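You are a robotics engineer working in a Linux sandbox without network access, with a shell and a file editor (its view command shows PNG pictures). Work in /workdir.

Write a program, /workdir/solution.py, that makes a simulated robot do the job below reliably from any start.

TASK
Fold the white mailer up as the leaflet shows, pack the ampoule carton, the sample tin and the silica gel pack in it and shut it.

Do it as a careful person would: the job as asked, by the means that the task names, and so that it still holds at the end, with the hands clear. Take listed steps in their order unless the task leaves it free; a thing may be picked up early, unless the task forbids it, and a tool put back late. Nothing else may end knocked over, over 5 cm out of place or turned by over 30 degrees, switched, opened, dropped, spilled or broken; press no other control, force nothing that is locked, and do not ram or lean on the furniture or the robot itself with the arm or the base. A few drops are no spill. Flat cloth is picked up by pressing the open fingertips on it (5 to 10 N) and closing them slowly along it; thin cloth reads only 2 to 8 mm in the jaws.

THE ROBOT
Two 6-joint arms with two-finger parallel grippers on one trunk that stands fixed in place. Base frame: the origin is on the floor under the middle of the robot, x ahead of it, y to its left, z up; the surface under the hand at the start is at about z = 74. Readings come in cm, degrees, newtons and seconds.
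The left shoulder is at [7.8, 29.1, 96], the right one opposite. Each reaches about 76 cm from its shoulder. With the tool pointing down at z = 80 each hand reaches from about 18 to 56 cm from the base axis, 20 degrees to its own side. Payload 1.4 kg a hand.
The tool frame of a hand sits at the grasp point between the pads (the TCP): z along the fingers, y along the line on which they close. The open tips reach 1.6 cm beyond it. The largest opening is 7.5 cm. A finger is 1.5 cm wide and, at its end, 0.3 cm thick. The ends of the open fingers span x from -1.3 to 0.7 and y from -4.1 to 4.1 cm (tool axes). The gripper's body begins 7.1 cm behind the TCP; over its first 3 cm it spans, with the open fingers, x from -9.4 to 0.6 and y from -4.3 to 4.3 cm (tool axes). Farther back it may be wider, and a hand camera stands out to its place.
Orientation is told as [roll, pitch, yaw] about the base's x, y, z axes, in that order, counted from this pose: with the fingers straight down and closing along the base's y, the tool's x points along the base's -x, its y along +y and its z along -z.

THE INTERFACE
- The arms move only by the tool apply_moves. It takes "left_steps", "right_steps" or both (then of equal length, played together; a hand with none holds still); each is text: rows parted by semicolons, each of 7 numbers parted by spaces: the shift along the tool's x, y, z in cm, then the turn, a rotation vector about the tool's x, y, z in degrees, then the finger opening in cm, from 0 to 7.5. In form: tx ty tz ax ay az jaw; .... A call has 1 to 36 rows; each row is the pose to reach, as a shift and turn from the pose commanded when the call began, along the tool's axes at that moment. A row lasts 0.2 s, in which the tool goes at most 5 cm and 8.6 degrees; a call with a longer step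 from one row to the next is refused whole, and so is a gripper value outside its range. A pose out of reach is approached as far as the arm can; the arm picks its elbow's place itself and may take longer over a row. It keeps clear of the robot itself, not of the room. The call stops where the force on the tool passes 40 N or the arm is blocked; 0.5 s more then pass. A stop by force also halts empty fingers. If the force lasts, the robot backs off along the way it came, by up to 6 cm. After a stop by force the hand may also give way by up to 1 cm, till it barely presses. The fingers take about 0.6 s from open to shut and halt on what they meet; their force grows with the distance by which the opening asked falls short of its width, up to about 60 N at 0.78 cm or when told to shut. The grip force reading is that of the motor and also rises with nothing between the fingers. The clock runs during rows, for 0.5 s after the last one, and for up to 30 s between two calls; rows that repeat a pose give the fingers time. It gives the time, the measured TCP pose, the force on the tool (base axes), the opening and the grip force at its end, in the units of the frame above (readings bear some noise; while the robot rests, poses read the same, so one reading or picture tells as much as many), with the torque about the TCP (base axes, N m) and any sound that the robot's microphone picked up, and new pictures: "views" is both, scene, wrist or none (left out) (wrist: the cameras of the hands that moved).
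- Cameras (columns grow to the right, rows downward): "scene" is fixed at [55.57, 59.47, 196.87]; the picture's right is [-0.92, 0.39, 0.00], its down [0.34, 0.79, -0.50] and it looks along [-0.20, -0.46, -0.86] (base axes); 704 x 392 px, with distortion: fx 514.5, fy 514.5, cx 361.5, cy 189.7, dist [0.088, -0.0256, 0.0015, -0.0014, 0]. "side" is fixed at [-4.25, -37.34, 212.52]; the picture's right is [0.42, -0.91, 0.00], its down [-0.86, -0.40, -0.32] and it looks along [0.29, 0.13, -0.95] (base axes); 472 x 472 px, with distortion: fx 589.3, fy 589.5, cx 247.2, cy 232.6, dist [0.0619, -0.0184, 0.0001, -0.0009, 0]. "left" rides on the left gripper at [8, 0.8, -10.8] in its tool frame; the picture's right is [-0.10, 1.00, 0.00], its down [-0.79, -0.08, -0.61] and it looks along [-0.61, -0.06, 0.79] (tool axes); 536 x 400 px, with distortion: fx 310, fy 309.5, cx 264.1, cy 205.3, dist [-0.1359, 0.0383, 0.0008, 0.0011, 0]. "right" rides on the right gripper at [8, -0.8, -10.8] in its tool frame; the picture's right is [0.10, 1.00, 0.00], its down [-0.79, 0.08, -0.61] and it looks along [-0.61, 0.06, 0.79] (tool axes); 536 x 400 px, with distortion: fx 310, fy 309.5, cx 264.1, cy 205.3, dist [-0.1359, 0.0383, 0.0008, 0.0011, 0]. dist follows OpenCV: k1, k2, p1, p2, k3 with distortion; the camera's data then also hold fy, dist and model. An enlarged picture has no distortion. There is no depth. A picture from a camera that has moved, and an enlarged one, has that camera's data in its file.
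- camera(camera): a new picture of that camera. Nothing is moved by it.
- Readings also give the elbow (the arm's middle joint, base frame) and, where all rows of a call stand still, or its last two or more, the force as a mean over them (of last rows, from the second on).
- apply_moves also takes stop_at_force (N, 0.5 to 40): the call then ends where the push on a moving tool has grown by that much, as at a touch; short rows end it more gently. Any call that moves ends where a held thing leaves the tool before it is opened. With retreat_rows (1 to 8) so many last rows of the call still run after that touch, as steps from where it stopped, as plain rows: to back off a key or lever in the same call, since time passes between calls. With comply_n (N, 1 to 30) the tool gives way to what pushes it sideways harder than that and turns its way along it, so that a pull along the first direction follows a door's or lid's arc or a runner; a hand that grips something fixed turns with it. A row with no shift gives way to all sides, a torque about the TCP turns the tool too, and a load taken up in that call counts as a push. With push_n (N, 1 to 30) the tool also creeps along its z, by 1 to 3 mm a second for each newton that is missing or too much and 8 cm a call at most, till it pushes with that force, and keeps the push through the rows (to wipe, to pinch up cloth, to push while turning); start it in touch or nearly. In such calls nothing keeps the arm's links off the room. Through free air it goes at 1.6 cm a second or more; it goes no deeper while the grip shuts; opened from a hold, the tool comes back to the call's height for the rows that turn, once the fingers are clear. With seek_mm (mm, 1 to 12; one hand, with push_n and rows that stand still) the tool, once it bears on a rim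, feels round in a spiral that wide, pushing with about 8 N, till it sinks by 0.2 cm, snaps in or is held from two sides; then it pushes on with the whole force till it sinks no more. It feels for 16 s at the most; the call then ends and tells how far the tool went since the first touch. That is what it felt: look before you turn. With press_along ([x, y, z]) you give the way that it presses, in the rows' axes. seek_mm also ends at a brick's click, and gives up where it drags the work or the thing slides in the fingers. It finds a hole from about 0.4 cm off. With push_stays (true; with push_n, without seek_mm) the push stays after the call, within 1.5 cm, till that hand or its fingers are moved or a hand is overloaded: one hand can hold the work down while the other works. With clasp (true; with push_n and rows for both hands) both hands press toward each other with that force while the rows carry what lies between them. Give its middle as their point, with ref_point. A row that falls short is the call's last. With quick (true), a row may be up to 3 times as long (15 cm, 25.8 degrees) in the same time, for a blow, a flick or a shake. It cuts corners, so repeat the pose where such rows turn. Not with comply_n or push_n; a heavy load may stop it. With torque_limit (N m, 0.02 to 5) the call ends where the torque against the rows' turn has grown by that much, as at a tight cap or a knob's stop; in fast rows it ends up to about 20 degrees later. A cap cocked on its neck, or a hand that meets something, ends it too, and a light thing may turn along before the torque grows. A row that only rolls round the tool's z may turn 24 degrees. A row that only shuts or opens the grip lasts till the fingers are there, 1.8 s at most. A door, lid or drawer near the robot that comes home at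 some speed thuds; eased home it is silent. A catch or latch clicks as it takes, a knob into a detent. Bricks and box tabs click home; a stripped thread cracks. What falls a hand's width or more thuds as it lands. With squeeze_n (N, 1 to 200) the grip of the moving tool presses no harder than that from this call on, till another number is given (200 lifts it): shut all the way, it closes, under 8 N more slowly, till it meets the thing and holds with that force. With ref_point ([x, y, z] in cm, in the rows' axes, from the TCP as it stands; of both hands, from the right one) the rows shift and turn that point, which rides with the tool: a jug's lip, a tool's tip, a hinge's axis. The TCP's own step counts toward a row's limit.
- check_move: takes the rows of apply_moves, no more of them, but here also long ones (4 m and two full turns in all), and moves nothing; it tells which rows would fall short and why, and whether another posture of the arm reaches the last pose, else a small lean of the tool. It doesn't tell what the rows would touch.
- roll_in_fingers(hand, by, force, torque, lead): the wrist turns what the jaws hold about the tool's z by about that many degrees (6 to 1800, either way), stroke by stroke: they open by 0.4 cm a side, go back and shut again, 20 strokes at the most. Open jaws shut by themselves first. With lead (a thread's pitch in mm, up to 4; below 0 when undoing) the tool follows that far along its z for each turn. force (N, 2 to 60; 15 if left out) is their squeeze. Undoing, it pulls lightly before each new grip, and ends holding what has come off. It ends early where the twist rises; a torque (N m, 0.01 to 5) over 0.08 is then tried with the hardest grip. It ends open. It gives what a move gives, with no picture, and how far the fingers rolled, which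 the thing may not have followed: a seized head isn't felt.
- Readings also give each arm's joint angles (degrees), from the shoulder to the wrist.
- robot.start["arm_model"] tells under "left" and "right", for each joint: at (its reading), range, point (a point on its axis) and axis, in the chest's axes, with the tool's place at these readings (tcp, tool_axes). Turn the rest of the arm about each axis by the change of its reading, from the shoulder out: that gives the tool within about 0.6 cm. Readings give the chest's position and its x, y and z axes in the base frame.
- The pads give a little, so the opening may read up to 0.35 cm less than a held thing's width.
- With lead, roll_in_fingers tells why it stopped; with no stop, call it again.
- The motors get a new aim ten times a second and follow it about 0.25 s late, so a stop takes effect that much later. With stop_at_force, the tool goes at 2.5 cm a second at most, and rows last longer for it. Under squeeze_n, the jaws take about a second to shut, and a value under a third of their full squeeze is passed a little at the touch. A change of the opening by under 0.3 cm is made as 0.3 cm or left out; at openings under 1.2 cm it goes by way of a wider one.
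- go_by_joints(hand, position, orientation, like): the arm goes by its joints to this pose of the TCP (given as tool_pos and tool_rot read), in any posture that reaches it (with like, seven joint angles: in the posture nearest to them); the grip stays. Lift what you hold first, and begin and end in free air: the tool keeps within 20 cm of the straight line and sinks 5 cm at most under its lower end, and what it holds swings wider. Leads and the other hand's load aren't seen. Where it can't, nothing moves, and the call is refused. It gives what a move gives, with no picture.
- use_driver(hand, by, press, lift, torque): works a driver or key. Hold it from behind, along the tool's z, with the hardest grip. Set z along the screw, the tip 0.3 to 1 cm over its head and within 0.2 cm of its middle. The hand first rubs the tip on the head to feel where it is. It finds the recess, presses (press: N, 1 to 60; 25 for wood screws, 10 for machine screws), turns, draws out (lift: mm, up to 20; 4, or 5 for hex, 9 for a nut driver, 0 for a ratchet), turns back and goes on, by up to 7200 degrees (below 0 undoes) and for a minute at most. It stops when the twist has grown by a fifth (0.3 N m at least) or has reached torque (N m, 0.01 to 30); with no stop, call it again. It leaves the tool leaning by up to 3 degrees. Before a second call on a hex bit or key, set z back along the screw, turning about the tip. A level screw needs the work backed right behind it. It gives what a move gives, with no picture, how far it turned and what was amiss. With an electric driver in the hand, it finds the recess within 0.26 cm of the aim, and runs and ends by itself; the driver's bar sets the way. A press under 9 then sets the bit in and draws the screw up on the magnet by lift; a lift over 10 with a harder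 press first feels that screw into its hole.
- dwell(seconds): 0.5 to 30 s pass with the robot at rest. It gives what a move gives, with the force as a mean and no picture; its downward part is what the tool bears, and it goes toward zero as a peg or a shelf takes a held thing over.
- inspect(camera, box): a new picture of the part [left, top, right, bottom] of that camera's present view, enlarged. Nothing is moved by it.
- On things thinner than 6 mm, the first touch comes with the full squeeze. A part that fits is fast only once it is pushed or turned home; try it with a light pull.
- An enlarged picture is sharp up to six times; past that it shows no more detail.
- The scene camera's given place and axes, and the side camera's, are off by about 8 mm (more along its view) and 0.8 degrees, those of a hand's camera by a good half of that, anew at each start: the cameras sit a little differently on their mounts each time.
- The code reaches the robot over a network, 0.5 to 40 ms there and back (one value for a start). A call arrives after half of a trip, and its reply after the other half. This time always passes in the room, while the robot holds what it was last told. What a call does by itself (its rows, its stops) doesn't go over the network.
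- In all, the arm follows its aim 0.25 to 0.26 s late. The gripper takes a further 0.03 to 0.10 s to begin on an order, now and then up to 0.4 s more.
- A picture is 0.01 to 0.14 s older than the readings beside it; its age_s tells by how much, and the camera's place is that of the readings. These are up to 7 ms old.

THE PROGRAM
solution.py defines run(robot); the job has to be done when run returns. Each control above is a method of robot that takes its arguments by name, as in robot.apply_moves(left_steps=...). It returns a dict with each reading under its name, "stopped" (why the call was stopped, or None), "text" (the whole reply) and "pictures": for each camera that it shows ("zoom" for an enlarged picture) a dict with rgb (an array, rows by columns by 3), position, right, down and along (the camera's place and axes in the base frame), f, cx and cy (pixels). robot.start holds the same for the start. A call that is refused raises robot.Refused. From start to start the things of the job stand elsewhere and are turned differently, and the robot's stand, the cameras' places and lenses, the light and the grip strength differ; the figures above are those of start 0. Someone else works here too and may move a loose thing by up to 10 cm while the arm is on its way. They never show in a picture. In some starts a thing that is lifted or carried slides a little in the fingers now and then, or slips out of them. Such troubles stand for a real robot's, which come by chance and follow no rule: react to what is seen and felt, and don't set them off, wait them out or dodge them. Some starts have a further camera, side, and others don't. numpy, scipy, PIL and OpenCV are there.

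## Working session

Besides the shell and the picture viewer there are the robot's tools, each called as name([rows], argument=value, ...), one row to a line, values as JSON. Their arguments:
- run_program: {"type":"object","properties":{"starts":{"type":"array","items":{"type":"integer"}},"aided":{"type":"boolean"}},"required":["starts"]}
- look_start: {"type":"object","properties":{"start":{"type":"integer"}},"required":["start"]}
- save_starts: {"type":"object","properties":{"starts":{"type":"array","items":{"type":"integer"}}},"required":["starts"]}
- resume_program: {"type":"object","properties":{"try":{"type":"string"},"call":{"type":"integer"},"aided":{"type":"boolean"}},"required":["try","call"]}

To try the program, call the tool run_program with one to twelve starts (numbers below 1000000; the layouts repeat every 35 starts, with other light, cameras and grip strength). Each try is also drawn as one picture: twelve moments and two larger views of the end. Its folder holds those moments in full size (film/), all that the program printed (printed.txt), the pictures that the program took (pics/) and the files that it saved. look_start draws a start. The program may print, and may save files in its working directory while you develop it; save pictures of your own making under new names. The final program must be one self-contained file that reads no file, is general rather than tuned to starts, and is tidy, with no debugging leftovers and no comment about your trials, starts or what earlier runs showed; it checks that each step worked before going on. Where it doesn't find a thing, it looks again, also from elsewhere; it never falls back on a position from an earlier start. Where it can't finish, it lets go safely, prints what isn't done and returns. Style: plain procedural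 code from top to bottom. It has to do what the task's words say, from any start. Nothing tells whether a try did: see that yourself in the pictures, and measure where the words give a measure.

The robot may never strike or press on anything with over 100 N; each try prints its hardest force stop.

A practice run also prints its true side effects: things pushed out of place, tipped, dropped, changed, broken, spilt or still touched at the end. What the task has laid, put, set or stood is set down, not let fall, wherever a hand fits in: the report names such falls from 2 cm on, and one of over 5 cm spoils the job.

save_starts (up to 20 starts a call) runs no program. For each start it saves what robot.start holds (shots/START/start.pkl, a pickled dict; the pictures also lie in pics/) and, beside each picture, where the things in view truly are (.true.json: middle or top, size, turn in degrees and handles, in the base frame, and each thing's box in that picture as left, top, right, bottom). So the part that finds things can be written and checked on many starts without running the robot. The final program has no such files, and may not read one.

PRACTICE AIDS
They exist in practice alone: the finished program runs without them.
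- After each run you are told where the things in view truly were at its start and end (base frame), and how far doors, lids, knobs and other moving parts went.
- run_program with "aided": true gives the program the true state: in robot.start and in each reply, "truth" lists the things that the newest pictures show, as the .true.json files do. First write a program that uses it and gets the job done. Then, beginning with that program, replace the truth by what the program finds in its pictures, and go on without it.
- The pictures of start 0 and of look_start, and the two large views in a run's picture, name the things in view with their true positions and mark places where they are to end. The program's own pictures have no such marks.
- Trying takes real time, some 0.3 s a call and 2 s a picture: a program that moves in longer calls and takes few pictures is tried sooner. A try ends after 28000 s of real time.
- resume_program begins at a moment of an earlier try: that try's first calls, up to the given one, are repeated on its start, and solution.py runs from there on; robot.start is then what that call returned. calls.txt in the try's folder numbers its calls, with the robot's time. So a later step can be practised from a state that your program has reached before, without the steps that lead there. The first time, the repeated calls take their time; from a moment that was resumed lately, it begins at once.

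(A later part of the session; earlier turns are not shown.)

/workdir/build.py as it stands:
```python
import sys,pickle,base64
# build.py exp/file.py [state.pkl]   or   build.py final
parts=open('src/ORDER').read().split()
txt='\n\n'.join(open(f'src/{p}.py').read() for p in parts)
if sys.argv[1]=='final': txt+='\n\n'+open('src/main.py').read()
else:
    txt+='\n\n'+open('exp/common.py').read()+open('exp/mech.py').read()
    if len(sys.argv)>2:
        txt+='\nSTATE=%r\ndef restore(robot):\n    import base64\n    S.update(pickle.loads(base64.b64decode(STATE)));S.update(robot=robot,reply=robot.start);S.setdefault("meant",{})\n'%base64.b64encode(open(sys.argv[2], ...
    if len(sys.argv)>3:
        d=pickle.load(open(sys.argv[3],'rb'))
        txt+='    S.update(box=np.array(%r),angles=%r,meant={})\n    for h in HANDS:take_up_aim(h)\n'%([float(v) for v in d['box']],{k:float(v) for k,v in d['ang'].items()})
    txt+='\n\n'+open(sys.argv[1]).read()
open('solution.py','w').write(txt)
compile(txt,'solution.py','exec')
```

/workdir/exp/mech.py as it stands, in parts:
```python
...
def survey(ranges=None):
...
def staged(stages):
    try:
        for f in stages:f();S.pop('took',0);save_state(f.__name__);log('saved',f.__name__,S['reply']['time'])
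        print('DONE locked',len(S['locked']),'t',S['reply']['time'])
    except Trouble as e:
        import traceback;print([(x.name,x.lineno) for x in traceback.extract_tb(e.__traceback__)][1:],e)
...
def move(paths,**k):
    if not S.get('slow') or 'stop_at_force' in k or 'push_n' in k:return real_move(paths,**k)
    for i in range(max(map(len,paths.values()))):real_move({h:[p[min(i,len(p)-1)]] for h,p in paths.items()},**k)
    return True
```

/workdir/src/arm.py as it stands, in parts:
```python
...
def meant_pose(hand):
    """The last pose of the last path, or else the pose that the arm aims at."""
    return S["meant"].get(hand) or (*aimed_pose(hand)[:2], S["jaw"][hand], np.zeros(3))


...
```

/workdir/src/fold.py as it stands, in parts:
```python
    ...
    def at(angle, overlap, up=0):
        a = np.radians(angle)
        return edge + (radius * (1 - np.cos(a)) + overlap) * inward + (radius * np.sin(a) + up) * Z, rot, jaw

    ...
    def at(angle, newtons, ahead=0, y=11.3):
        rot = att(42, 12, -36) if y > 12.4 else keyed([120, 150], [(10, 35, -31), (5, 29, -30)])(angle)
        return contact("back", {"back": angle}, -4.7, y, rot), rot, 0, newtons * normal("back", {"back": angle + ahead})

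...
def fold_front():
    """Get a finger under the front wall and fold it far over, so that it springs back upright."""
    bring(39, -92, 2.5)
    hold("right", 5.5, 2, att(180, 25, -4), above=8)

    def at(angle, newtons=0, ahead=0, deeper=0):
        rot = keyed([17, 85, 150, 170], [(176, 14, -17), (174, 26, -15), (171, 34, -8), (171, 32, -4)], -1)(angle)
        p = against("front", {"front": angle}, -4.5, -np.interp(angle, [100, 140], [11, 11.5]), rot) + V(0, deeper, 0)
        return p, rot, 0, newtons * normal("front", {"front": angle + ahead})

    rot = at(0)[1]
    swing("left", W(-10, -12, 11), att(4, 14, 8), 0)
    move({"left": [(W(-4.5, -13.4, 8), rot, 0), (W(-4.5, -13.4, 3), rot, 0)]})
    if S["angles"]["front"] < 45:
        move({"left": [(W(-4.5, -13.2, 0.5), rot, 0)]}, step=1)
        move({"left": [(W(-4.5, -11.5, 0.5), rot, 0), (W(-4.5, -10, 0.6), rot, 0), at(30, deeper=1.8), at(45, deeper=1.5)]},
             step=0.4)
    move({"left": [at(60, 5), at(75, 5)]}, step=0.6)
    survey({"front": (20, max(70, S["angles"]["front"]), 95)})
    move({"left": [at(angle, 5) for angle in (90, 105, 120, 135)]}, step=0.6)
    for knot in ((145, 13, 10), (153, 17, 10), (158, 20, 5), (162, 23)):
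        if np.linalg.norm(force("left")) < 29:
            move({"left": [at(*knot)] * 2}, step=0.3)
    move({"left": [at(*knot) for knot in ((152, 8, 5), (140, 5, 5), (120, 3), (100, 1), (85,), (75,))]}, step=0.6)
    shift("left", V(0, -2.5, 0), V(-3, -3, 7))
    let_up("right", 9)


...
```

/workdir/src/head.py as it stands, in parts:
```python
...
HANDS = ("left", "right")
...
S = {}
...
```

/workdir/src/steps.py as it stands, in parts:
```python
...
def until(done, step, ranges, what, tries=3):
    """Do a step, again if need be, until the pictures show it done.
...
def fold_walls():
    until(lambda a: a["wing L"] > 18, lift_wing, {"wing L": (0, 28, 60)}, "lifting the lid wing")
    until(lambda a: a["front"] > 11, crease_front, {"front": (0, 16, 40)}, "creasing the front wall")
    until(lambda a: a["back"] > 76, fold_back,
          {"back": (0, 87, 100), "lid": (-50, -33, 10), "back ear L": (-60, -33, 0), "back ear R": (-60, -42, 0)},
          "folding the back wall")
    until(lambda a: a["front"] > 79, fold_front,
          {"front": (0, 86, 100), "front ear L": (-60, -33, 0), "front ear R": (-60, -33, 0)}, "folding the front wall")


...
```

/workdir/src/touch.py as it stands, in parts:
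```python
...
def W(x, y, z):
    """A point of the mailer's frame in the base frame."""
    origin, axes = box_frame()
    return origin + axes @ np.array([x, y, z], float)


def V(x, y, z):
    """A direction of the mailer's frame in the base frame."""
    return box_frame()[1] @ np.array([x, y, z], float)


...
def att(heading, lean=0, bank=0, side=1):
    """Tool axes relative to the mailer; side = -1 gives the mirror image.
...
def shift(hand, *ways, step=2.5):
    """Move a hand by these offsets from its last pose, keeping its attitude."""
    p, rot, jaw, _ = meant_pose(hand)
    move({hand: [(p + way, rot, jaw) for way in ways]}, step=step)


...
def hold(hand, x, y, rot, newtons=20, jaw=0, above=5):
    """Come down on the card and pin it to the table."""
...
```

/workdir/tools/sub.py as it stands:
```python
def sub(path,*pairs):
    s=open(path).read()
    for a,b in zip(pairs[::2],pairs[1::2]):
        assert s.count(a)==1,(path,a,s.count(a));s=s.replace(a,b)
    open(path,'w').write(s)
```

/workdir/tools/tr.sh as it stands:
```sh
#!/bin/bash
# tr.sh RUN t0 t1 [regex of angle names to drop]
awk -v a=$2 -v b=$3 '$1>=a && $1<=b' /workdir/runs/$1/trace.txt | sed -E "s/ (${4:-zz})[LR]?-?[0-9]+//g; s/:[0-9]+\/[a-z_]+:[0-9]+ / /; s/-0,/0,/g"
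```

```bash
cd /workdir && grep  fold_front runs/108_start115/trace.txt | head -24 | sed -E 's/ (be|W|l|t)[LR]?-?[0-9]+//g; s/-0,/0,/g' | cut -c1-190; tools/tr.sh 108_start107 715 745 'be|fe|O|T|I|B|F|W'; grep -A3 -B3 TROUBLE runs/108_start107/detail.txt | cut -c1-220
```

```text
446 hold:660/fold_front:1564 L(-18.4,-6.1,15.9|0,1,1|7.5,0) R(5.3,2.0,1.6|1,0,0|0.0,40) d 0.0,-0.0,-0.0  B87 F17 
447 hold:661/fold_front:1564 L(-18.4,-6.1,15.9|0,1,0|7.5,0) R(5.5,1.9,0.4|1,0,12|0.0,40) d 0.0,-0.0,-0.0  B87 F17 
451 swing:346/fold_front:1572 L(-10.1,-12.3,10.9|1,1,0|0.0,41) R(5.6,1.9,0.2|1,-2,18|0.0,40) d 0.0,-0.0,-0.0  B87 F17 
452 fold_front:1573/fold_walls:2018 L(-4.5,-13.6,3.1|0,1,1|0.0,41) R(5.6,1.9,0.2|2,-4,18|0.0,40) d 0.0,-0.0,-0.0  B87 F17 
454 fold_front:1575/fold_walls:2018 L(-4.5,-13.3,0.5|1,-1,1|0.0,41) R(5.6,1.9,0.2|2,-3,19|0.0,40) d 0.0,-0.0,-0.0  B87 F17 
458 fold_front:1576/fold_walls:2018 L(-5.1,-10.5,1.9|0,-5,-1|0.0,40) R(5.6,2.2,0.3|1,0,17|0.0,40) d 0.0,0.7,-3.1  B86 F30 
459 fold_front:1578/fold_walls:2018 L(-5.5,-7.9,4.7|-2,-3,-4|0.0,41) R(5.4,2.4,0.3|0,0,14|0.0,40) d -0.2,1.3,-6.2  B85 F54 
464 fold_front:1580/fold_walls:2018 L(-5.0,-3.1,4.0|-1,-6,2|0.0,41) R(5.5,2.3,0.3|0,0,12|0.0,40) d -0.3,2.0,-10.8  B82 F92 
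466 fold_front:1583/fold_walls:2018 L(-5.7,-2.5,2.8|-1,-5,2|0.0,41) R(5.5,2.4,0.3|0,0,12|0.0,40) d -0.3,2.4,-13.1  B82 F94 
467 fold_front:1583/fold_walls:2018 L(-5.9,-2.4,1.8|-1,-5,4|0.0,41) R(5.5,2.4,0.3|0,0,12|0.0,40) d -0.3,2.4,-13.3  B82 F97 
468 fold_front:1583/fold_walls:2018 L(-6.1,-2.3,1.2|-1,-4,3|0.0,41) R(5.5,2.4,0.3|0,0,13|0.0,40) d -0.3,2.4,-13.4  B82 F100 
469 fold_front:1583/fold_walls:2018 L(-6.3,-2.2,0.7|-1,-5,2|0.0,40) R(5.5,2.4,0.3|-1,1,13|0.0,40) d -0.3,2.5,-13.7  B82 F102 
474 fold_front:1584/fold_walls:2018 L(-4.4,-7.8,4.8|1,2,-2|0.0,41) R(5.5,2.5,0.2|0,1,12|0.0,40) d -0.3,2.8,-15.0  B82 F56 
475 shift:633/fold_front:1585 L(-7.6,-11.0,11.8|1,0,-1|0.0,41) R(5.5,2.4,0.2|0,1,13|0.0,40) d -0.3,2.8,-15.2  B82 F56 
527 hold:660/fold_front:1564 L(-17.9,-3.9,15.9|0,1,-0|7.5,0) R(5.4,2.0,1.7|-1,0,1|0.0,39) d 0.1,-0.0,-0.0  B81 F51 
528 hold:661/fold_front:1564 L(-17.9,-3.9,15.9|0,1,0|7.5,0) R(5.5,1.9,0.4|0,1,9|0.0,40) d 0.1,-0.0,-0.0  B81 F51 
532 swing:346/fold_front:1572 L(-10.0,-11.9,11.0|1,0,-1|0.0,39) R(5.6,1.9,0.2|2,-2,20|0.0,39) d 0.1,-0.0,-0.0  B81 F51 
534 fold_front:1573/fold_walls:2018 L(-4.4,-13.4,3.1|-1,0,0|0.0,39) R(5.6,1.9,0.2|2,-2,19|0.0,40) d 0.1,-0.0,-0.0  B81 F51 
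536 fold_front:1578/fold_walls:2018 L(-4.3,-7.0,5.2|0,-1,-3|0.0,40) R(5.6,1.9,0.2|1,-2,20|0.0,39) d 0.1,-0.0,-0.0  B81 F79 
540 fold_front:1580/fold_walls:2018 L(-4.6,-2.6,4.4|0,-3,2|0.0,40) R(5.7,1.9,0.2|0,-1,19|0.0,39) d 0.1,0.0,-0.7  B81 F130 
542 fold_front:1583/fold_walls:2018 L(-4.7,-1.9,3.6|-1,-5,10|0.0,39) R(5.7,1.9,0.2|2,-2,19|0.0,39) d 0.1,0.0,-0.7  B81 F141 feL-12 feR-12 
543 fold_front:1583/fold_walls:2018 L(-4.7,-1.6,3.0|-1,-5,17|0.0,40) R(5.7,1.9,0.2|2,-2,20|0.0,40) d 0.1,0.0,-0.7  B81 F148 feL-31 feR-31 
545 fold_front:1583/fold_walls:2018 L(-4.7,-1.2,2.4|1,-3,11|0.0,40) R(5.7,1.9,0.2|2,-3,22|0.0,39) d 0.1,0.0,-0.7  B81 F157 feL-63 feR-63 
546 fold_front:1583/fold_walls:2018 L(-4.7,-1.0,2.0|0,-5,15|0.0,40) R(5.7,1.9,0.2|1,-3,18|0.0,39) d 0.1,0.0,-0.7  B81 F161 feL-76 feR-76 
716 shift L(0.9,-1.6,8.1|1,1,-1|5.0,0) R(26.0,-12.1,25.9|0,-1,-0|7.5,0) d 0.1,-0.1,-0.4  l-36 
719 swing L(-18.0,-4.0,15.9|0,1,-1|7.5,0) R(26.0,-12.2,25.9|0,1,0|7.5,0) d 0.1,-0.1,-0.4  l-36 
722 swing L(-18.0,-4.0,15.9|1,1,-0|7.5,0) R(18.1,-4.2,16.0|-1,2,-0|7.5,0) d 0.1,-0.1,-0.4  
726 swing L(-18.0,-4.0,15.9|-1,1,-0|7.5,0) R(26.2,-12.2,25.7|0,-1,-1|7.5,0) d 0.1,-0.1,-0.3  l-36 
729 swing L(-33.8,-10.0,7.2|-1,0,0|7.5,0) R(26.2,-12.1,25.7|0,-1,-1|7.5,0) d 0.1,-0.1,-0.3  
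730 pick_up L(-33.8,-8.9,3.0|0,-1,1|7.5,0) R(26.2,-12.1,25.7|0,-1,0|7.5,0) d 0.1,-0.1,-0.3  
732 pick_up L(-33.8,-8.4,0.5|-1,-1,1|7.5,0) R(26.2,-12.1,25.7|0,0,1|7.5,0) d 0.1,-0.1,-0.3  
734 pick_up L(-34.0,-8.3,0.5|0,0,-0|4.5,21) R(26.2,-12.1,25.7|0,-1,-1|7.5,0) d 0.1,-0.1,-0.3  
738 carry L(-22.0,-1.3,4.3|0,-2,0|3.4,0) R(26.2,-12.1,25.7|0,-1,-0|7.5,0) d 0.1,-0.1,-0.3  l-36 TROUBLE stopped in row 15 (left hand): the held thing left the tool; the comma
740 shift L(-22.0,-1.3,4.4|-1,0,-0|0.0,43) R(31.2,-12.1,25.7|-1,-1,-0|7.5,0) d 0.1,-0.1,-0.3  l-36 
741 set_jaw L(-22.0,-1.3,4.4|0,0,0|1.5,0) R(31.2,-12.1,25.7|0,-2,-2|7.5,0) d 0.1,-0.1,-0.3  l-36 
745 shift L(-29.2,-2.2,13.8|1,0,-0|1.5,0) R(31.2,-12.1,25.7|0,-1,-1|7.5,0) d 0.1,-0.1,-0.3  l-36 
45 pack t722 [ 39.7  -2.1 -91.1] 416/605   [0.08 0.07 0.22] {'TR': 80, 'TL': 81, 'WL': 21, 'feR': 90, 'feL': 90, 'OR': 90, 'OL': 90, 'IR': 99, 'IL': 99, 'beR': 90} 0
   find_thing t729 tin True [31.9 32.   0. ] err [0.2 0.2 0. ] tilt 0
   pick_up t734 ('tin', (0, 15, 0), 4.52, 74.49, array([-0.5, -0.1, -0.2]))
TROUBLE t 737.7 [('move', 320), ('move', 2156), ('carry', 1307), ('pack_thing', 1809)] ['stopped in row 15 (left hand): the held thing left the tool; the commanded pose is now the measured one'] {'left': (array([-22. ,  
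46 pack t749 [ 39.9  -2.1 -91.3] 403/604  ERR [0.4 0.2 0.2]  [0.09 0.06 0.24] {'TR': 80, 'TL': 81, 'WL': 21, 'feL': 90, 'feR': 90, 'OR': 90, 'OL': 90, 'IR': 99, 'IL': 99, 'beR': 90} 0
   find_thing t766 tin True [36.1 23.8  0. ] err [0.1 0.1 0. ] tilt 0
   seek t766 ('tin',)
```

```bash
cd /workdir && tools/tr.sh 108_start113 527 616 'W|l|t|OL|TL|IL|feL' | cut -c1-190 | awk 'NR>8'; grep -h "fold_walls t\|fold_all_ears t" runs/108_*/detail.txt | grep " F" | cut -d' ' -f2- | sed -E 's/\[0.*//' | cut -c1-90
```

```text
544 press L(-2.9,-6.7,3.5|-4,-3,9|0.2,52) R(21.8,-2.9,2.3|4,2,-1|0.0,38) d -0.2,-0.1,0.9  B79 F78 beL77 beR77 feR82 IR7 OR8 TR7 
545 press L(-3.1,-6.8,3.4|-2,-3,17|0.2,52) R(21.8,-2.9,2.3|4,0,-1|0.0,38) d -0.2,-0.1,0.9  B79 F78 beL77 beR77 feR82 IR7 OR8 TR7 
548 raise_side L(-3.1,-6.7,3.4|-1,-3,17|0.2,52) R(17.7,-2.5,5.4|2,1,-2|0.0,38) d 0.0,0.0,0.2  B79 F78 beL77 beR77 feR82 IR9 OR30 TR11 
553 raise_side L(-3.1,-6.7,3.4|-2,-4,18|0.2,52) R(9.3,-2.1,8.4|3,0,-1|0.0,38) d 0.0,0.0,0.3  B76 F78 beL77 beR91 feR91 IR3 OR90 TR6 
556 tilt_front L(-2.9,-6.1,3.5|-2,-1,15|0.2,52) R(9.4,-2.1,8.4|1,-1,-1|0.0,37) d 0.2,0.0,0.2  B76 F88 beL77 beR90 feR90 IR3 OR90 TR7 
560 fold_side L(-2.9,-6.1,3.5|-1,-1,15|0.2,52) R(7.5,-0.5,4.9|3,-1,4|4.0,0) d 0.2,0.0,0.2  B77 F88 beL77 beR96 feR90 IR59 OR90 TR59 
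560 shift L(-2.6,-6.0,3.7|-7,-4,8|0.2,52) R(7.6,-0.4,4.9|4,-1,4|4.0,2) d 0.2,0.0,0.2  B77 F88 beL77 beR96 feR90 IR59 OR90 TR59 
562 set_jaw L(-2.4,-5.9,3.6|0,-1,1|3.0,0) R(7.5,-0.5,4.9|3,-1,5|4.0,2) d 0.2,0.0,0.5  B77 F88 beL77 beR96 feR90 IR59 OR90 TR59 
563 shift L(-6.7,-6.2,10.1|0,1,-1|3.0,0) R(7.5,-0.4,4.9|2,-2,5|4.0,1) d 0.1,0.0,0.5  B77 F87 beL77 beR96 feR90 IR59 OR90 TR59 
567 swing L(-9.6,1.7,12.3|-1,-2,-1|3.5,0) R(7.5,-0.5,4.9|2,-1,3|4.0,1) d 0.1,0.0,0.5  B77 F85 beL77 beR96 feR90 IR59 OR90 TR59 
569 stand_back_wall L(-9.6,3.1,4.7|0,0,2|3.5,0) R(7.5,-0.4,4.9|2,-1,4|4.0,1) d 0.1,0.0,0.5  F85 beL77 beR96 feR90 IR59 OR90 TR60 
570 stand_back_wall L(-9.3,3.1,4.5|-2,-2,-0|0.2,52) R(7.4,-0.3,5.0|1,-1,3|4.0,1) d -0.3,0.1,0.7  F84 beL89 beR89 feR89 IR60 OR87 TR59 
572 stand_back_wall L(-9.5,2.1,3.7|1,2,4|0.2,52) R(7.4,-0.3,5.0|1,-1,3|4.0,2) d -0.3,0.1,0.7  F84 beL89 beR89 feR89 IR60 OR87 TR59 
573 shift L(-9.4,2.1,3.7|1,3,3|0.2,52) R(7.4,-0.3,5.0|2,-1,4|4.0,1) d -0.3,0.1,0.7  F84 beL89 beR89 feR89 IR60 OR87 TR59 
575 set_jaw L(-9.4,2.1,3.7|1,0,-0|3.0,0) R(7.4,-0.3,5.0|1,-1,3|4.0,1) d -0.3,0.1,0.7  F84 beL78 beR89 feR89 IR60 OR87 TR60 
576 shift L(-9.3,-1.2,10.6|0,0,-0|3.0,0) R(7.4,-0.3,5.0|1,0,2|4.0,1) d -0.3,0.1,1.0  B90 F84 beL78 beR89 feR89 IR60 OR87 TR60 
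579 fold_side L(-9.3,-1.2,10.6|0,0,-2|3.0,0) R(7.5,-0.3,1.9|0,-1,2|2.6,1) d -0.6,0.2,0.5  B88 F83 beL77 beR89 feR89 IR80 OR89 TR81 
580 seat_side L(-9.3,-1.2,10.6|1,0,-0|3.0,0) R(8.2,-0.4,1.7|1,-1,0|2.5,1) d -0.0,0.1,0.7  B87 F83 beL77 beR89 feR89 IR83 OR89 TR80 
582 set_jaw L(-9.3,-1.2,10.6|0,1,-0|3.0,0) R(8.3,-0.4,1.7|0,-2,2|0.9,6) d -0.6,0.2,0.1 tilt1 B86 F83 beL77 beR90 feR90 IR110 OR90 TR70 
583 seat_side L(-9.3,-1.2,10.6|0,0,-1|3.0,0) R(8.4,-0.5,1.3|-1,0,8|0.9,6) d -0.6,0.1,0.1 tilt1 B86 F83 beL77 beR90 feR90 IR108 OR90 TR72 
584 set_jaw L(-9.3,-1.2,10.7|0,0,-1|3.0,0) R(8.8,-0.8,1.0|-2,2,0|2.6,1) d 0.7,-0.1,1.0  B86 F83 beL77 beR89 feR89 IR98 OR89 TR67 
586 seat_side L(-9.3,-1.2,10.7|1,1,-0|3.0,0) R(8.7,-0.7,2.5|0,1,-2|2.3,1) d 0.6,-0.1,0.2 tilt9 B85 F83 beL77 beR89 feR89 IR100 OR89 TR67 
587 set_jaw L(-9.3,-1.2,10.7|1,0,-1|3.0,0) R(8.8,-0.7,2.6|1,1,0|0.9,7) d -0.0,-0.1,0.1 tilt10 B85 F83 beL77 beR90 feR90 IR110 OR90 TR70 
589 seat_side L(-9.3,-1.2,10.7|0,0,1|3.0,0) R(9.2,-1.4,1.1|0,0,1|0.9,7) d 0.2,-0.4,0.7  B85 F83 beL77 beR90 feR90 IR110 OR90 TR70 
590 set_jaw L(-9.3,-1.2,10.7|0,0,-1|3.0,0) R(8.9,-0.8,1.4|1,0,0|2.5,1) d 0.6,-0.1,1.7 tilt2 B84 F83 beL77 beR89 feR89 IR99 OR89 TR66 
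591 seat_side L(-9.3,-1.2,10.7|0,1,-0|3.0,0) R(8.9,-0.7,2.5|-1,0,-1|2.5,1) d 0.6,-0.1,0.7 tilt8 B84 F83 beL77 beR89 feR89 IR99 OR89 TR66 
592 set_jaw L(-9.3,-1.2,10.7|0,0,-1|3.0,0) R(9.0,-0.8,2.6|1,-2,1|0.9,22) d 0.1,-0.1,0.2 tilt10 B84 F83 beL77 beR90 feR90 IR114 OR90 TR66 
594 seat_side L(-9.3,-1.2,10.7|0,1,-1|3.0,0) R(9.1,-1.1,1.3|-1,0,5|0.9,23) d 0.1,0.0,0.7  B84 F83 beL77 beR90 feR90 IR114 OR90 TR66 
595 set_jaw L(-9.3,-1.2,10.7|-1,1,-1|3.0,0) R(9.1,-0.8,1.4|0,0,-1|2.5,0) d 0.8,0.1,1.9 tilt1 B84 F83 beL77 beR89 feR89 IR102 OR89 TR64 
596 seat_side L(-9.3,-1.2,10.7|1,1,-1|3.0,0) R(8.9,-0.6,2.4|0,-1,-1|2.5,1) d 0.7,0.2,1.0 tilt7 B84 F83 beL77 beR89 feR89 IR101 OR89 TR64 
597 set_jaw L(-9.3,-1.2,10.7|0,1,-0|3.0,0) R(9.0,-0.6,2.5|0,0,0|0.9,17) d -0.0,0.3,0.2 tilt8 B84 F83 beL77 beR90 feR90 IR111 OR90 TR70 
599 seat_side L(-9.3,-1.2,10.7|0,1,-0|3.0,0) R(9.1,-1.1,1.3|-2,0,3|0.9,17) d 0.1,0.2,1.0  B84 F83 beL77 beR90 feR90 IR110 OR90 TR70 
600 set_jaw L(-9.3,-1.2,10.7|1,0,-0|3.0,0) R(9.1,-1.0,1.4|0,-1,-1|2.5,0) d 0.9,0.1,1.7  B84 F83 beL77 beR89 feR89 IR100 OR89 TR65 
601 set_jaw L(-9.3,-1.2,10.7|0,1,0|3.0,0) R(9.0,-0.9,1.4|0,-1,-2|3.0,1) d 1.0,0.1,2.3  B83 F83 beL77 beR89 feR89 IR97 OR89 TR64 
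603 seat_side L(-9.3,-1.2,10.7|0,2,0|3.0,0) R(8.9,-0.7,8.9|0,1,-2|3.0,0) d 1.3,-1.0,6.4 tilt20 B82 F82 beL77 beR89 feR89 IR96 OR89 TR62 
606 swing L(-9.3,-1.1,10.7|0,0,-1|3.0,0) R(18.0,-4.0,16.0|-1,2,0|7.5,0) d 1.3,-3.0,2.2  B80 F82 beL77 IR66 TR43 
609 swing L(-18.2,-3.9,15.9|0,0,-1|7.5,0) R(18.0,-4.0,16.0|-1,1,-0|7.5,0) d 1.3,-3.0,1.7  beL77 beR79 feR82 IR66 OR51 TR43 
616 swing L(-19.4,-0.3,15.9|1,0,0|7.5,0) R(2.5,-7.3,11.0|1,0,1|3.5,0) d 0.1,-0.0,-0.1  B80 F82 beR79 feR82 IR66 OR51 TR43 
fold_walls t230 [ 38.6  -0.7 -91.3] 827/915 F16  
fold_front/fold_walls t300 [ 39.5  -1.3 -98. ] 276/315 F69  
fold_walls t322 [ 39.5  -1.3 -98.5] 673/766 F88 feL-36 feR-36  
fold_all_ears t395 [ 38.7   0.2 -90.5] 603/737 F81 B82 feL79 beL76  
fold_all_ears t457 [ 38.7   0.2 -90.4] 624/842 F78 B73 feR80 beR78  
fold_all_ears t503 [ 38.2   0.3 -92.9] 523/706 F89 B82  
fold_walls t208 [ 39.1  -1.5 -90.3] 832/904 F16  
fold_front/fold_walls t279 [ 40.3  -2.2 -99.1] 258/315 F60  
fold_walls t301 [ 40.4  -2.2 -99.9] 662/762 F88 feL-36 feR-36  
fold_all_ears t374 [ 38.8   0.  -90.3] 668/766 F81 B82 feL78 beL77  
fold_all_ears t438 [ 38.8   0.  -90.3] 635/765 F78 B73 feR82 beR77  
fold_all_ears t483 [ 38.4   0.  -92.9] 558/686 F89 B83  
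fold_walls t225 [ 39.1  -3.9 -89.9] 847/914 F15  
fold_front/fold_walls t294 [  41.    -4.4 -101.7] 308/337 F56  
fold_walls t316 [  43.5   -4.6 -117.1] 748/841 F56 feL-1 feR0  
fold_front/fold_walls t375 [ 39.3  -2.7 -91.1] 339/367 F81  
fold_walls t396 [ 39.4  -2.8 -91.2] 723/818 F89 feL-37 feR-37  
fold_all_ears t454 [ 39.4  -2.7 -91.2] 647/774 F81 B82 feL76 beL77  
fold_all_ears t518 [ 39.4  -2.7 -91.2] 633/815 F79 B73 feR80 beR76  
fold_all_ears t564 [ 39.1  -2.6 -92.7] 596/782 F89 B83  
fold_walls t229 [ 41.2  -1.6 -90. ] 790/949 F17  
fold_front/fold_walls t323 [ 39.7   0.1 -99.4] 272/334 F57  
fold_walls t344 [  40.8    0.2 -105.3] 717/828 F81 feL-15 feR-15  
fold_all_ears t418 [ 38.5   0.  -90.3] 627/825 F71 B80 feL77 beL77  
fold_all_ears t480 [ 38.6   0.1 -90.3] 584/810 F71 B71 feR81 beR75  
fold_all_ears t526 [ 38.1   0.  -92.5] 531/770 F82 B82  
fold_walls t354 [ 41.4  -0.7 -90.4] 793/933 F16  
fold_front/fold_walls t459 [ 40.9  -0.3 -99.4] 284/347 F55  
fold_walls t481 [  43.4   -0.4 -114.4] 715/850 F56 feL0 feR-20 feR-20(true 0)  
fold_front/fold_walls t536 [ 38.9   0.3 -91.3] 317/342 F80  
fold_walls t558 [ 39.    0.3 -91.7] 737/863 F88 feL-36 feR-37  
fold_all_ears t618 [ 39.    0.3 -91.7] 661/807 F81 B81 feL78 beL77  
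fold_all_ears t681 [ 39.    0.4 -91.7] 644/848 F78 B72 feR81 beR77  
fold_all_ears t727 [ 38.7   0.5 -93.6] 570/761 F89 B81  
fold_walls t335 [ 38.7  -0.4 -89.3] 847/970 F16  
fold_front/fold_walls t406 [ 40.1  -0.9 -99.2] 194/256 F60  
fold_walls t428 [  40.3   -0.9 -100.1] 852/955 F88 feL-36 feR-36  
fold_all_ears t502 [ 38.7   0.1 -90.4] 742/870 F80 B82 feL83 beL78  
fold_all_ears t565 [ 38.7   0.  -90.4] 650/868 F78 B74 feR80 beR77  
fold_all_ears t612 [ 38.4  -0.  -92.5] 634/819 F89 B84  
```

```bash
cd /workdir && cat > tools/rp.sh <<'E'
#!/bin/bash
# rp.sh RUN SNAP : the call number at which a survey ended
t=$(grep "^$2 " /workdir/runs/$1/detail.txt | grep -o " t[0-9]*" | head -1 | tr -d ' t'); grep "^$2 " /workdir/runs/$1/detail.txt | cut -c1-110
awk -v t=$t '{for(i=2;i<=NF;i++) if($i ~ /^[0-9]+\.[0-9]+$/){ if($i>t-1.6 && $i<t+2.5) print substr($0,1,70); break}}' /workdir/runs/$1/calls.txt
E
chmod +x tools/rp.sh; grep "fold_walls t" runs/108_start115/detail.txt | cut -c1-100; head -3 runs/108_start115/calls.txt | cut -c1-200; tools/rp.sh 108_start115 25
```

```text
13 fold_walls t278 [ 40.6   0.  -85.8] 818/968 WL0  [0.05 0.06 0.08] {} 0
16 fold_walls t318 [ 40.7   0.1 -85.8] 815/962 WL29  [0.05 0.06 0.08] {} 0
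19 fold_walls t354 [ 41.4  -0.7 -90.4] 793/933 F16  [0.05 0.07 0.08] {'F': 17} 0
25 fold_walls t438 [ 39.5  -0.6 -93.1] 694/823 B87 l-34 beL-31 beR-42  [0.05 0.07 0.1 ] {'WL': 29, '
28 fold_front/fold_walls t459 [ 40.9  -0.3 -99.4] 284/347 F55  [0.06 0.08 0.12] {'F': 54, 'B': 85, '
29 fold_walls t481 [  43.4   -0.4 -114.4] 715/850 F56 feL0 feR-20 feR-20(true 0)  [0.05 0.07 0.09] {
35 fold_front/fold_walls t536 [ 38.9   0.3 -91.3] 317/342 F80  [0.07 0.09 0.15] {'F': 79, 'B': 81, '
36 fold_walls t558 [ 39.    0.3 -91.7] 737/863 F88 feL-36 feR-37  [0.05 0.07 0.09] {'feL': -37, 'feR
1 2.4 s apply_moves
2 4.4 s apply_moves
3 4.4 s camera
25 fold_walls t438 [ 39.5  -0.6 -93.1] 694/823 B87 l-34 beL-31 beR-42  [0.05 0.07 0.1 ] {'WL': 29, 'beR': -42}
281 438.1 s apply_moves
282 438.2 s camera
283 438.2 s camera
284 438.3 s inspect
```

```bash
cd /workdir && python3 - <<'E'
exec(open('tools/sub.py').read())
sub('src/fold.py','''    hold("right", 5.5, 2, att(180, 25, -4), above=8)

''','''    hold("right", 5, 2, att(180, 25, -4), 25, above=8)
    holding = meant_pose("right")

    def countering(newtons):
        return [(*holding[:3], holding[3] - V(0, newtons, 0))]

''','''        move({"left": [(W(-4.5, -11.5, 0.5), rot, 0), (W(-4.5, -10, 0.6), rot, 0), at(30, deeper=1.8), at(45, deeper=1.5)]},
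             step=0.4)
    move({"left": [at(60, 5), at(75, 5)]}, step=0.6)
    survey({"front": (20, max(70, S["angles"]["front"]), 95)})
    move({"left": [at(angle, 5) for angle in (90, 105, 120, 135)]}, step=0.6)
''','''        move({"left": [(W(-4.5, -11.5, 0.5), rot, 0), (W(-4.5, -10, 0.6), rot, 0), at(30, deeper=1.8), at(45, deeper=1.5)],
              "right": countering(4)}, step=0.4)
    move({"left": [at(60, 5), at(75, 5)], "right": countering(4)}, step=0.6)
    survey({"front": (20, max(70, S["angles"]["front"]), 95)})
    move({"left": [at(angle, 5) for angle in (90, 105, 120, 135)]}, step=0.6)
    survey({"front": (90, 130, 140)})
''','''    shift("left", V(0, -2.5, 0), V(-3, -3, 7))
''','''    move({"right": countering(0)})
    shift("left", V(0, -2.5, 0), V(-3, -3, 7))
''')
sub('src/steps.py','''    until(lambda a: a["front"] > 79, fold_front,''','''    until(lambda a: a["front"] > 84, fold_front,''')
E
cat > exp/r2.py <<'E'
def run(robot):
    restore(robot);S['jaw']={h:7.5 for h in HANDS}
    staged([fold_walls])
E
python3 build.py exp/r2.py runs/108_start115/calibrate_closely.pkl runs/108_start115/snap25.pkl; tools/tr.sh 108_start115 248 279 | cut -c1-150
```

```text
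250 swing L(-12.5,19.1,6.8|-2,-3,1|3.0,0) R(1.3,16.8,-0.3|1,-2,22|0.0,39) d 0.1,-0.0,-0.0   
251 lift_wing L(-12.8,19.2,1.7|0,0,1|3.0,0) R(1.3,16.8,-0.3|1,-3,23|0.0,39) d 0.1,-0.0,-0.0   
252 lift_wing L(-12.8,19.2,0.7|1,0,0|3.0,0) R(1.3,16.8,-0.3|1,-3,22|0.0,39) d 0.1,-0.0,-0.0   
255 lift_wing L(-9.0,19.4,1.1|-2,-4,1|3.0,0) R(0.7,16.8,-0.1|6,-4,24|0.0,39) d 0.1,-0.0,-0.0   
257 lift_wing L(-9.1,19.2,1.4|0,2,-1|3.0,0) R(0.7,16.8,-0.1|7,-2,24|0.0,39) d 0.1,-0.0,-0.0   
259 lift_wing L(-8.2,19.2,3.8|-1,-1,-0|3.0,0) R(0.7,16.8,-0.1|6,-3,23|0.0,39) d 0.1,-0.0,-0.0   
261 lift_wing L(-13.6,19.2,1.9|0,2,1|3.0,0) R(1.4,16.8,-0.3|1,-2,23|0.0,39) d 0.1,-0.0,-0.0   
263 lift_wing L(-13.5,19.2,0.9|-1,-2,2|3.0,0) R(1.4,16.8,-0.3|1,-3,24|0.0,39) d 0.1,-0.0,-0.0   
266 lift_wing L(-9.4,19.2,3.5|-2,-2,0|3.0,0) R(0.9,16.7,-0.3|3,-3,24|0.0,39) d 0.1,-0.0,-0.0   
268 lift_wing L(-7.8,19.3,4.9|-2,-4,1|3.0,0) R(1.3,16.8,-0.3|1,-5,23|0.0,39) d 0.1,-0.0,-0.0   
270 shift L(-14.8,19.2,6.6|1,5,-1|3.0,0) R(1.3,16.8,-0.3|3,-4,23|0.0,39) d 0.1,-0.0,-0.0   
272 shift L(-14.8,19.2,6.5|1,3,-0|3.0,0) R(1.2,17.1,5.6|0,1,-1|0.0,39) d 0.1,-0.0,-0.3   
275 swing L(-14.8,19.1,6.5|2,3,-1|3.0,0) R(18.1,-3.8,16.0|0,2,0|7.5,0) d 0.1,-0.0,-0.3   
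278 swing L(-18.0,-3.8,15.9|1,2,1|7.5,0) R(18.1,-3.8,16.0|-1,0,0|7.5,0) d 0.1,-0.0,-0.3   
```

resume_program(try="108_start115", call=284, aided=true)

```text
start 115: the program ran to its end; ended at 481 s after 38 calls; force stops 0; side effects: none; picture: runs/109_start115/film.png
truly, at the start (base frame, cm): white mailer middle [46.7, -12.4, 74.1], turned 138.0 degrees; ampoule carton middle [44.2, 25.3, 74.8], turned -15.0 degrees; white mailer inside top [46.5, -12.7, 74.3], turned 138.0 degrees; sample tin middle [53.2, 15.8, 74.8], turned -66.0 degrees; silica gel pack middle [50.9, -43.1, 74.8], turned 45.0 degrees; white mailer back wall middle [40.6, -19.2, 74.1], turned to -0.0 degrees (shut 90.0, open 0.0); white mailer right back ear middle [32.1, -11.3, 74.1], turned to 0.0 degrees (shut 90.0, open 0.0); white mailer right lid wing middle [26.7, -18.8, 74.1], turned to 0.0 degrees (shut 90.0, open 0.0); white mailer lid middle [34.6, -25.9, 74.1], turned to -0.0 degrees (shut 90.0, open 0.0); white mailer right outer wall middle [37.4, -4.0, 74.1], turned to -0.0 degrees (shut 90.0, open 0.0); white mailer right inner wall middle [32.1, 0.8, 74.1], turned to 0.0 degrees (shut 90.0, open 0.0); white mailer right wall top middle [34.7, -1.6, 74.1], turned to -0.0 degrees (shut 90.0, open 0.0); white mailer tuck flap middle [28.9, -32.3, 74.1], turned to -0.0 degrees (shut 90.0, open 0.0); white mailer left back ear middle [49.4, -26.9, 74.1], turned to 0.0 degrees (shut 90.0, open 0.0); white mailer left lid wing middle [42.5, -33.0, 74.1], turned to 0.0 degrees (shut 90.0, open 0.0); white mailer right front ear middle [44.1, 2.1, 74.1], turned to -0.0 degrees (shut 90.0, open 0.0)
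truly, at the end (base frame, cm): white mailer middle [40.5, -0.2, 74.1], turned -95.0 degrees; ampoule carton middle [37.3, 35.5, 74.8], turned 0.0 degrees; white mailer inside top [40.9, -0.3, 74.3], turned -95.0 degrees; sample tin middle [46.5, 35.1, 74.8], turned -46.0 degrees; silica gel pack middle [50.9, -43.1, 74.8], turned 45.0 degrees; white mailer right front ear middle [32.0, -10.6, 77.2], turned to -37.1 degrees (shut 90.0, open 0.0); white mailer left lid wing middle [50.4, 9.2, 85.9], turned to 29.0 degrees (shut 90.0, open 0.0); white mailer left front ear middle [34.0, 11.5, 77.2], turned to -37.1 degrees (shut 90.0, open 0.0); white mailer right lid wing middle [49.3, -11.7, 85.2], turned to 0.2 degrees (shut 90.0, open 0.0); white mailer right inner wall middle [38.7, -19.8, 74.2], turned to -0.0 degrees (shut 90.0, open 0.0); white mailer right wall top middle [39.0, -16.3, 74.2], turned to 0.0 degrees (shut 90.0, open 0.0); white mailer left inner wall middle [42.3, 19.4, 74.2], turned to 0.0 degrees (shut 90.0, open 0.0); white mailer left wall top middle [42.0, 15.9, 74.2], turned to 0.1 degrees (shut 90.0, open 0.0); white mailer right outer wall middle [39.3, -12.8, 74.2], turned to 0.0 degrees (shut 90.0, open 0.0); white mailer left outer wall middle [41.7, 12.3, 74.2], turned to 0.0 degrees (shut 90.0, open 0.0); white mailer right back ear middle [47.3, -11.9, 77.1], turned to -41.7 degrees (shut 90.0, open 0.0)
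truly, parts that move: white mailer back wall turns from 90 (shut) to 0 (open) degrees: -0 at the start, -0.6 to 161.7 on the way, 86.3 at the end; white mailer right back ear turns from 90 (shut) to 0 (open) degrees: 0 at the start, -78.9 to 0.2 on the way, -41.7 at the end; white mailer right lid wing turns from 90 (shut) to 0 (open) degrees: 0 at the start, 0 to 0.2 on the way, 0.2 at the end; white mailer lid turns from 90 (shut) to 0 (open) degrees: -0 at the start, -71.8 to 7 on the way, -34.2 at the end; white mailer right outer wall turns from 90 (shut) to 0 (open) degrees: -0 at the start, -0 to 1.9 on the way, 0 at the end; white mailer right inner wall turns from 90 (shut) to 0 (open) degrees: 0 at the start, 0 to 0 on the way, -0 at the end; white mailer right wall top turns from 90 (shut) to 0 (open) degrees: -0 at the start, -0 to 0.1 on the way, 0 at the end; white mailer tuck flap turns from 90 (shut) to 0 (open) degrees: -0 at the start, -0.3 to 0.1 on the way, -0.3 at the end
DONE locked 0 t 480.6
```

```bash
cd /workdir && tools/tr.sh 109_start115 440 490 'be|W|l|t' | cut -c1-150; tools/tr.sh 108_start115 289 304 | cut -c1-150; for r in 105 106 107 113 131; do grep lift_wing runs/108_start$r/trace.txt | grep -v "hold\|swing\|shift\|press\|bring" | sed -n '2,5p' | sed -E 's/lift_wing[^ ]* //' | cut -c1-110; done
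```

```text
442 swing L(-18.4,-6.1,15.9|0,0,-0|7.5,0) R(5.0,1.7,11.3|0,-2,-0|0.0,40) d 0.0,0.0,0.0  B87 F17 
444 hold L(-18.4,-6.1,15.9|-1,0,-0|7.5,0) R(4.8,2.0,1.6|0,0,2|0.0,40) d 0.0,-0.0,-0.0  B87 F17 
445 hold L(-18.4,-6.1,15.9|1,0,1|7.5,0) R(5.0,1.9,0.4|0,-1,8|0.0,40) d 0.0,-0.0,-0.0  B87 F17 
446 press L(-18.4,-6.1,15.9|0,0,1|7.5,0) R(5.1,1.9,0.2|2,-2,19|0.0,40) d 0.0,-0.0,-0.0  B87 F17 
447 press L(-18.4,-6.1,15.9|0,1,-1|7.5,0) R(5.3,1.8,0.1|2,-2,23|0.0,40) d 0.0,-0.0,-0.0  B87 F17 
449 swing L(-10.0,-12.2,11.0|0,1,1|0.0,40) R(5.3,1.8,0.1|2,-2,24|0.0,40) d 0.0,-0.0,-0.0  B87 F17 
451 fold_front L(-4.5,-13.5,3.2|1,0,1|0.0,41) R(5.3,1.8,0.2|1,-2,23|0.0,40) d 0.0,-0.0,-0.0  B87 F17 
452 fold_front L(-4.5,-13.3,0.6|-1,0,0|0.0,41) R(5.3,1.8,0.2|2,-2,24|0.0,40) d 0.0,-0.0,-0.0  B87 F17 
456 fold_front L(-4.9,-11.0,1.9|1,-5,-1|0.0,41) R(5.2,1.5,-0.0|2,1,24|0.0,39) d 0.0,0.3,-1.9  B86 F30 
458 fold_front L(-4.7,-7.8,4.9|0,-2,-4|0.0,41) R(5.2,1.5,-0.0|2,1,24|0.0,40) d -0.1,0.4,-2.2  B86 F68 
462 fold_front L(-4.6,-2.6,4.3|0,-4,1|0.0,41) R(5.3,1.3,-0.0|2,0,23|0.0,40) d 0.1,-0.0,-0.5  B86 F131 
464 fold_front L(-4.6,-2.1,3.5|0,-5,8|0.0,41) R(5.4,1.2,-0.0|1,0,23|0.0,40) d 0.2,-0.1,-0.3  B86 F141 feL-13 feR-13 
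465 fold_front L(-4.6,-1.8,3.0|-1,-4,15|0.0,41) R(5.4,1.3,-0.0|2,2,24|0.0,40) d 0.2,-0.1,-0.3  B86 F148 feL-29 feR-29 
466 fold_front L(-4.6,-1.4,2.4|3,-4,12|0.0,41) R(5.4,1.2,-0.0|1,1,25|0.0,40) d 0.2,-0.1,-0.3  B86 F156 feL-60 feR-60 
468 fold_front L(-4.6,-1.2,1.9|1,-7,17|0.0,41) R(5.4,1.3,-0.0|1,1,24|0.0,40) d 0.2,-0.1,-0.3  B86 F161 feL-76 feR-76 
472 fold_front L(-4.6,-8.0,4.8|1,2,-1|0.0,41) R(5.4,1.2,-0.0|2,2,25|0.0,40) d 0.2,-0.1,-0.3  B86 F89 feL-37 feR-37 
473 fold_front L(-4.5,-8.0,4.8|1,1,-1|0.0,41) R(5.4,1.7,0.1|1,-2,23|0.0,40) d 0.2,-0.1,-0.3  B86 F89 feL-37 feR-37 
474 shift L(-7.7,-11.0,11.7|1,-1,-1|0.0,41) R(5.4,1.7,0.2|2,-2,22|0.0,40) d 0.2,-0.1,-0.3  B86 F89 feL-37 feR-37 
477 shift L(-7.7,-11.0,11.7|1,0,-1|0.0,41) R(5.4,1.7,9.8|0,0,-0|0.0,40) d 0.2,-0.1,-0.3  B86 F89 feL-37 feR-37 
479 swing L(-7.7,-10.9,11.7|1,0,-2|0.0,41) R(18.0,-3.8,16.0|0,2,-0|7.5,0) d 0.2,-0.1,-0.3  F89 feL-37 feR-37 
481 swing L(-18.1,-3.9,16.3|0,-3,-0|7.5,0) R(18.0,-3.8,16.0|0,2,0|7.5,0) d 0.2,-0.1,-0.3  feL-37 feR-37 
290 swing L(-12.8,19.0,6.8|0,-4,-0|3.0,0) R(1.2,16.9,-0.2|2,-4,24|0.0,44) d 0.1,0.0,-0.3   
291 lift_wing L(-12.8,19.2,1.6|1,1,1|3.0,0) R(1.2,16.9,-0.2|3,-5,24|0.0,44) d 0.1,0.0,-0.3   
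292 lift_wing L(-12.7,19.2,0.5|-2,-4,0|3.0,0) R(1.2,16.9,-0.2|2,-4,24|0.0,44) d 0.1,0.0,-0.3   
295 lift_wing L(-11.8,19.2,0.4|-10,-5,4|3.0,4) R(0.7,16.9,-0.0|7,-5,24|0.0,43) d 0.1,0.0,-0.3   
297 lift_wing L(-11.8,19.3,0.7|-8,2,-1|3.0,4) R(0.7,16.9,-0.0|8,-5,25|0.0,44) d 0.1,0.0,-0.3   
300 lift_wing L(-8.6,19.0,3.4|0,-1,-2|3.0,0) R(0.7,16.9,-0.0|6,-5,25|0.0,44) d 0.1,0.0,-0.3  WL4 
302 lift_wing L(-13.5,19.3,1.8|-1,-1,1|3.0,0) R(1.1,16.8,-0.2|1,-4,23|0.0,43) d 0.1,0.0,-0.3  WL4 
303 lift_wing L(-13.6,19.2,0.9|0,0,0|3.0,0) R(1.1,16.8,-0.2|2,-4,24|0.0,44) d 0.1,0.0,-0.3  WL4 
170 L(-12.7,19.0,0.6|0,0,-0|3.0,0) R(1.3,16.9,-0.2|1,-2,23|0.0,46) d 0.1,-0.0,-0.1   
172 L(-11.8,19.2,0.5|-8,-4,2|3.1,4) R(0.7,16.9,-0.0|6,-3,22|0.0,46) d 0.1,-0.0,-0.1   
174 L(-11.7,19.3,0.9|-7,3,-0|3.0,3) R(0.8,16.9,-0.0|6,-3,24|0.0,46) d 0.1,-0.0,-0.1  WL3 
177 L(-11.1,19.3,3.0|-8,0,0|3.1,4) R(0.8,16.9,-0.0|5,-2,23|0.0,46) d 0.1,-0.0,-0.1  WL26 
147 L(-12.7,19.1,0.6|0,-1,2|3.0,0) R(1.2,17.0,-0.1|1,-3,22|0.0,44) d 0.1,0.1,-0.1   
150 L(-11.7,19.2,0.4|-9,-3,5|3.1,4) R(0.6,17.0,0.1|4,-3,21|0.0,44) d 0.1,0.1,-0.1   
152 L(-11.7,19.3,0.8|-6,6,-1|3.1,4) R(0.6,17.0,0.1|5,-4,21|0.0,43) d 0.1,0.1,-0.1   
154 L(-11.1,19.2,3.0|-9,-1,1|3.1,4) R(0.6,17.0,0.1|4,-2,20|0.0,43) d 0.1,0.1,-0.1  WL26 
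164 L(-12.7,19.1,0.6|-1,-3,2|3.0,0) R(1.1,17.2,0.1|1,-4,20|0.0,41) d 0.1,-0.0,0.0   
167 L(-11.7,19.2,0.4|-9,-3,6|3.0,4) R(0.6,17.1,0.1|6,-4,20|0.0,41) d 0.1,-0.0,0.0   
169 L(-11.8,19.3,0.6|-7,1,-1|3.0,4) R(0.6,17.1,0.1|7,-3,20|0.0,41) d 0.1,-0.0,0.0   
171 L(-11.2,19.2,2.9|-8,1,0|3.0,5) R(0.6,17.1,0.1|6,-3,20|0.0,41) d 0.1,-0.0,0.0  WL25 
168 L(-12.8,19.1,0.6|0,-0,2|3.0,0) R(1.2,17.1,-0.0|2,-3,21|0.0,40) d 0.2,-0.1,0.3   
171 L(-11.7,19.2,0.5|-9,-4,2|3.1,4) R(0.7,17.0,-0.0|7,-2,23|0.0,40) d 0.2,-0.1,0.3   
173 L(-11.7,19.2,0.8|-5,3,-0|3.1,4) R(0.7,17.0,-0.0|7,-3,24|0.0,40) d 0.2,-0.1,0.3   
175 L(-8.5,19.1,3.8|-1,0,0|3.0,0) R(0.7,17.0,-0.0|6,-4,24|0.0,40) d 0.2,-0.1,0.3  WL4 
273 L(-12.8,19.1,0.6|1,0,1|3.0,0) R(1.2,17.1,-0.0|1,-3,22|0.0,38) d -0.1,0.1,0.0   
276 L(-11.8,19.2,0.4|-10,-3,4|3.1,4) R(0.7,17.0,0.1|6,-4,22|0.0,38) d -0.1,0.1,0.0   
278 L(-11.8,19.3,0.7|-8,1,-1|3.1,4) R(0.7,17.0,0.1|6,-3,22|0.0,38) d -0.1,0.1,0.0   
281 L(-11.2,19.2,3.1|-9,-1,0|3.1,5) R(0.7,17.0,0.1|5,-2,22|0.0,38) d -0.1,0.1,0.0  WL27 
```

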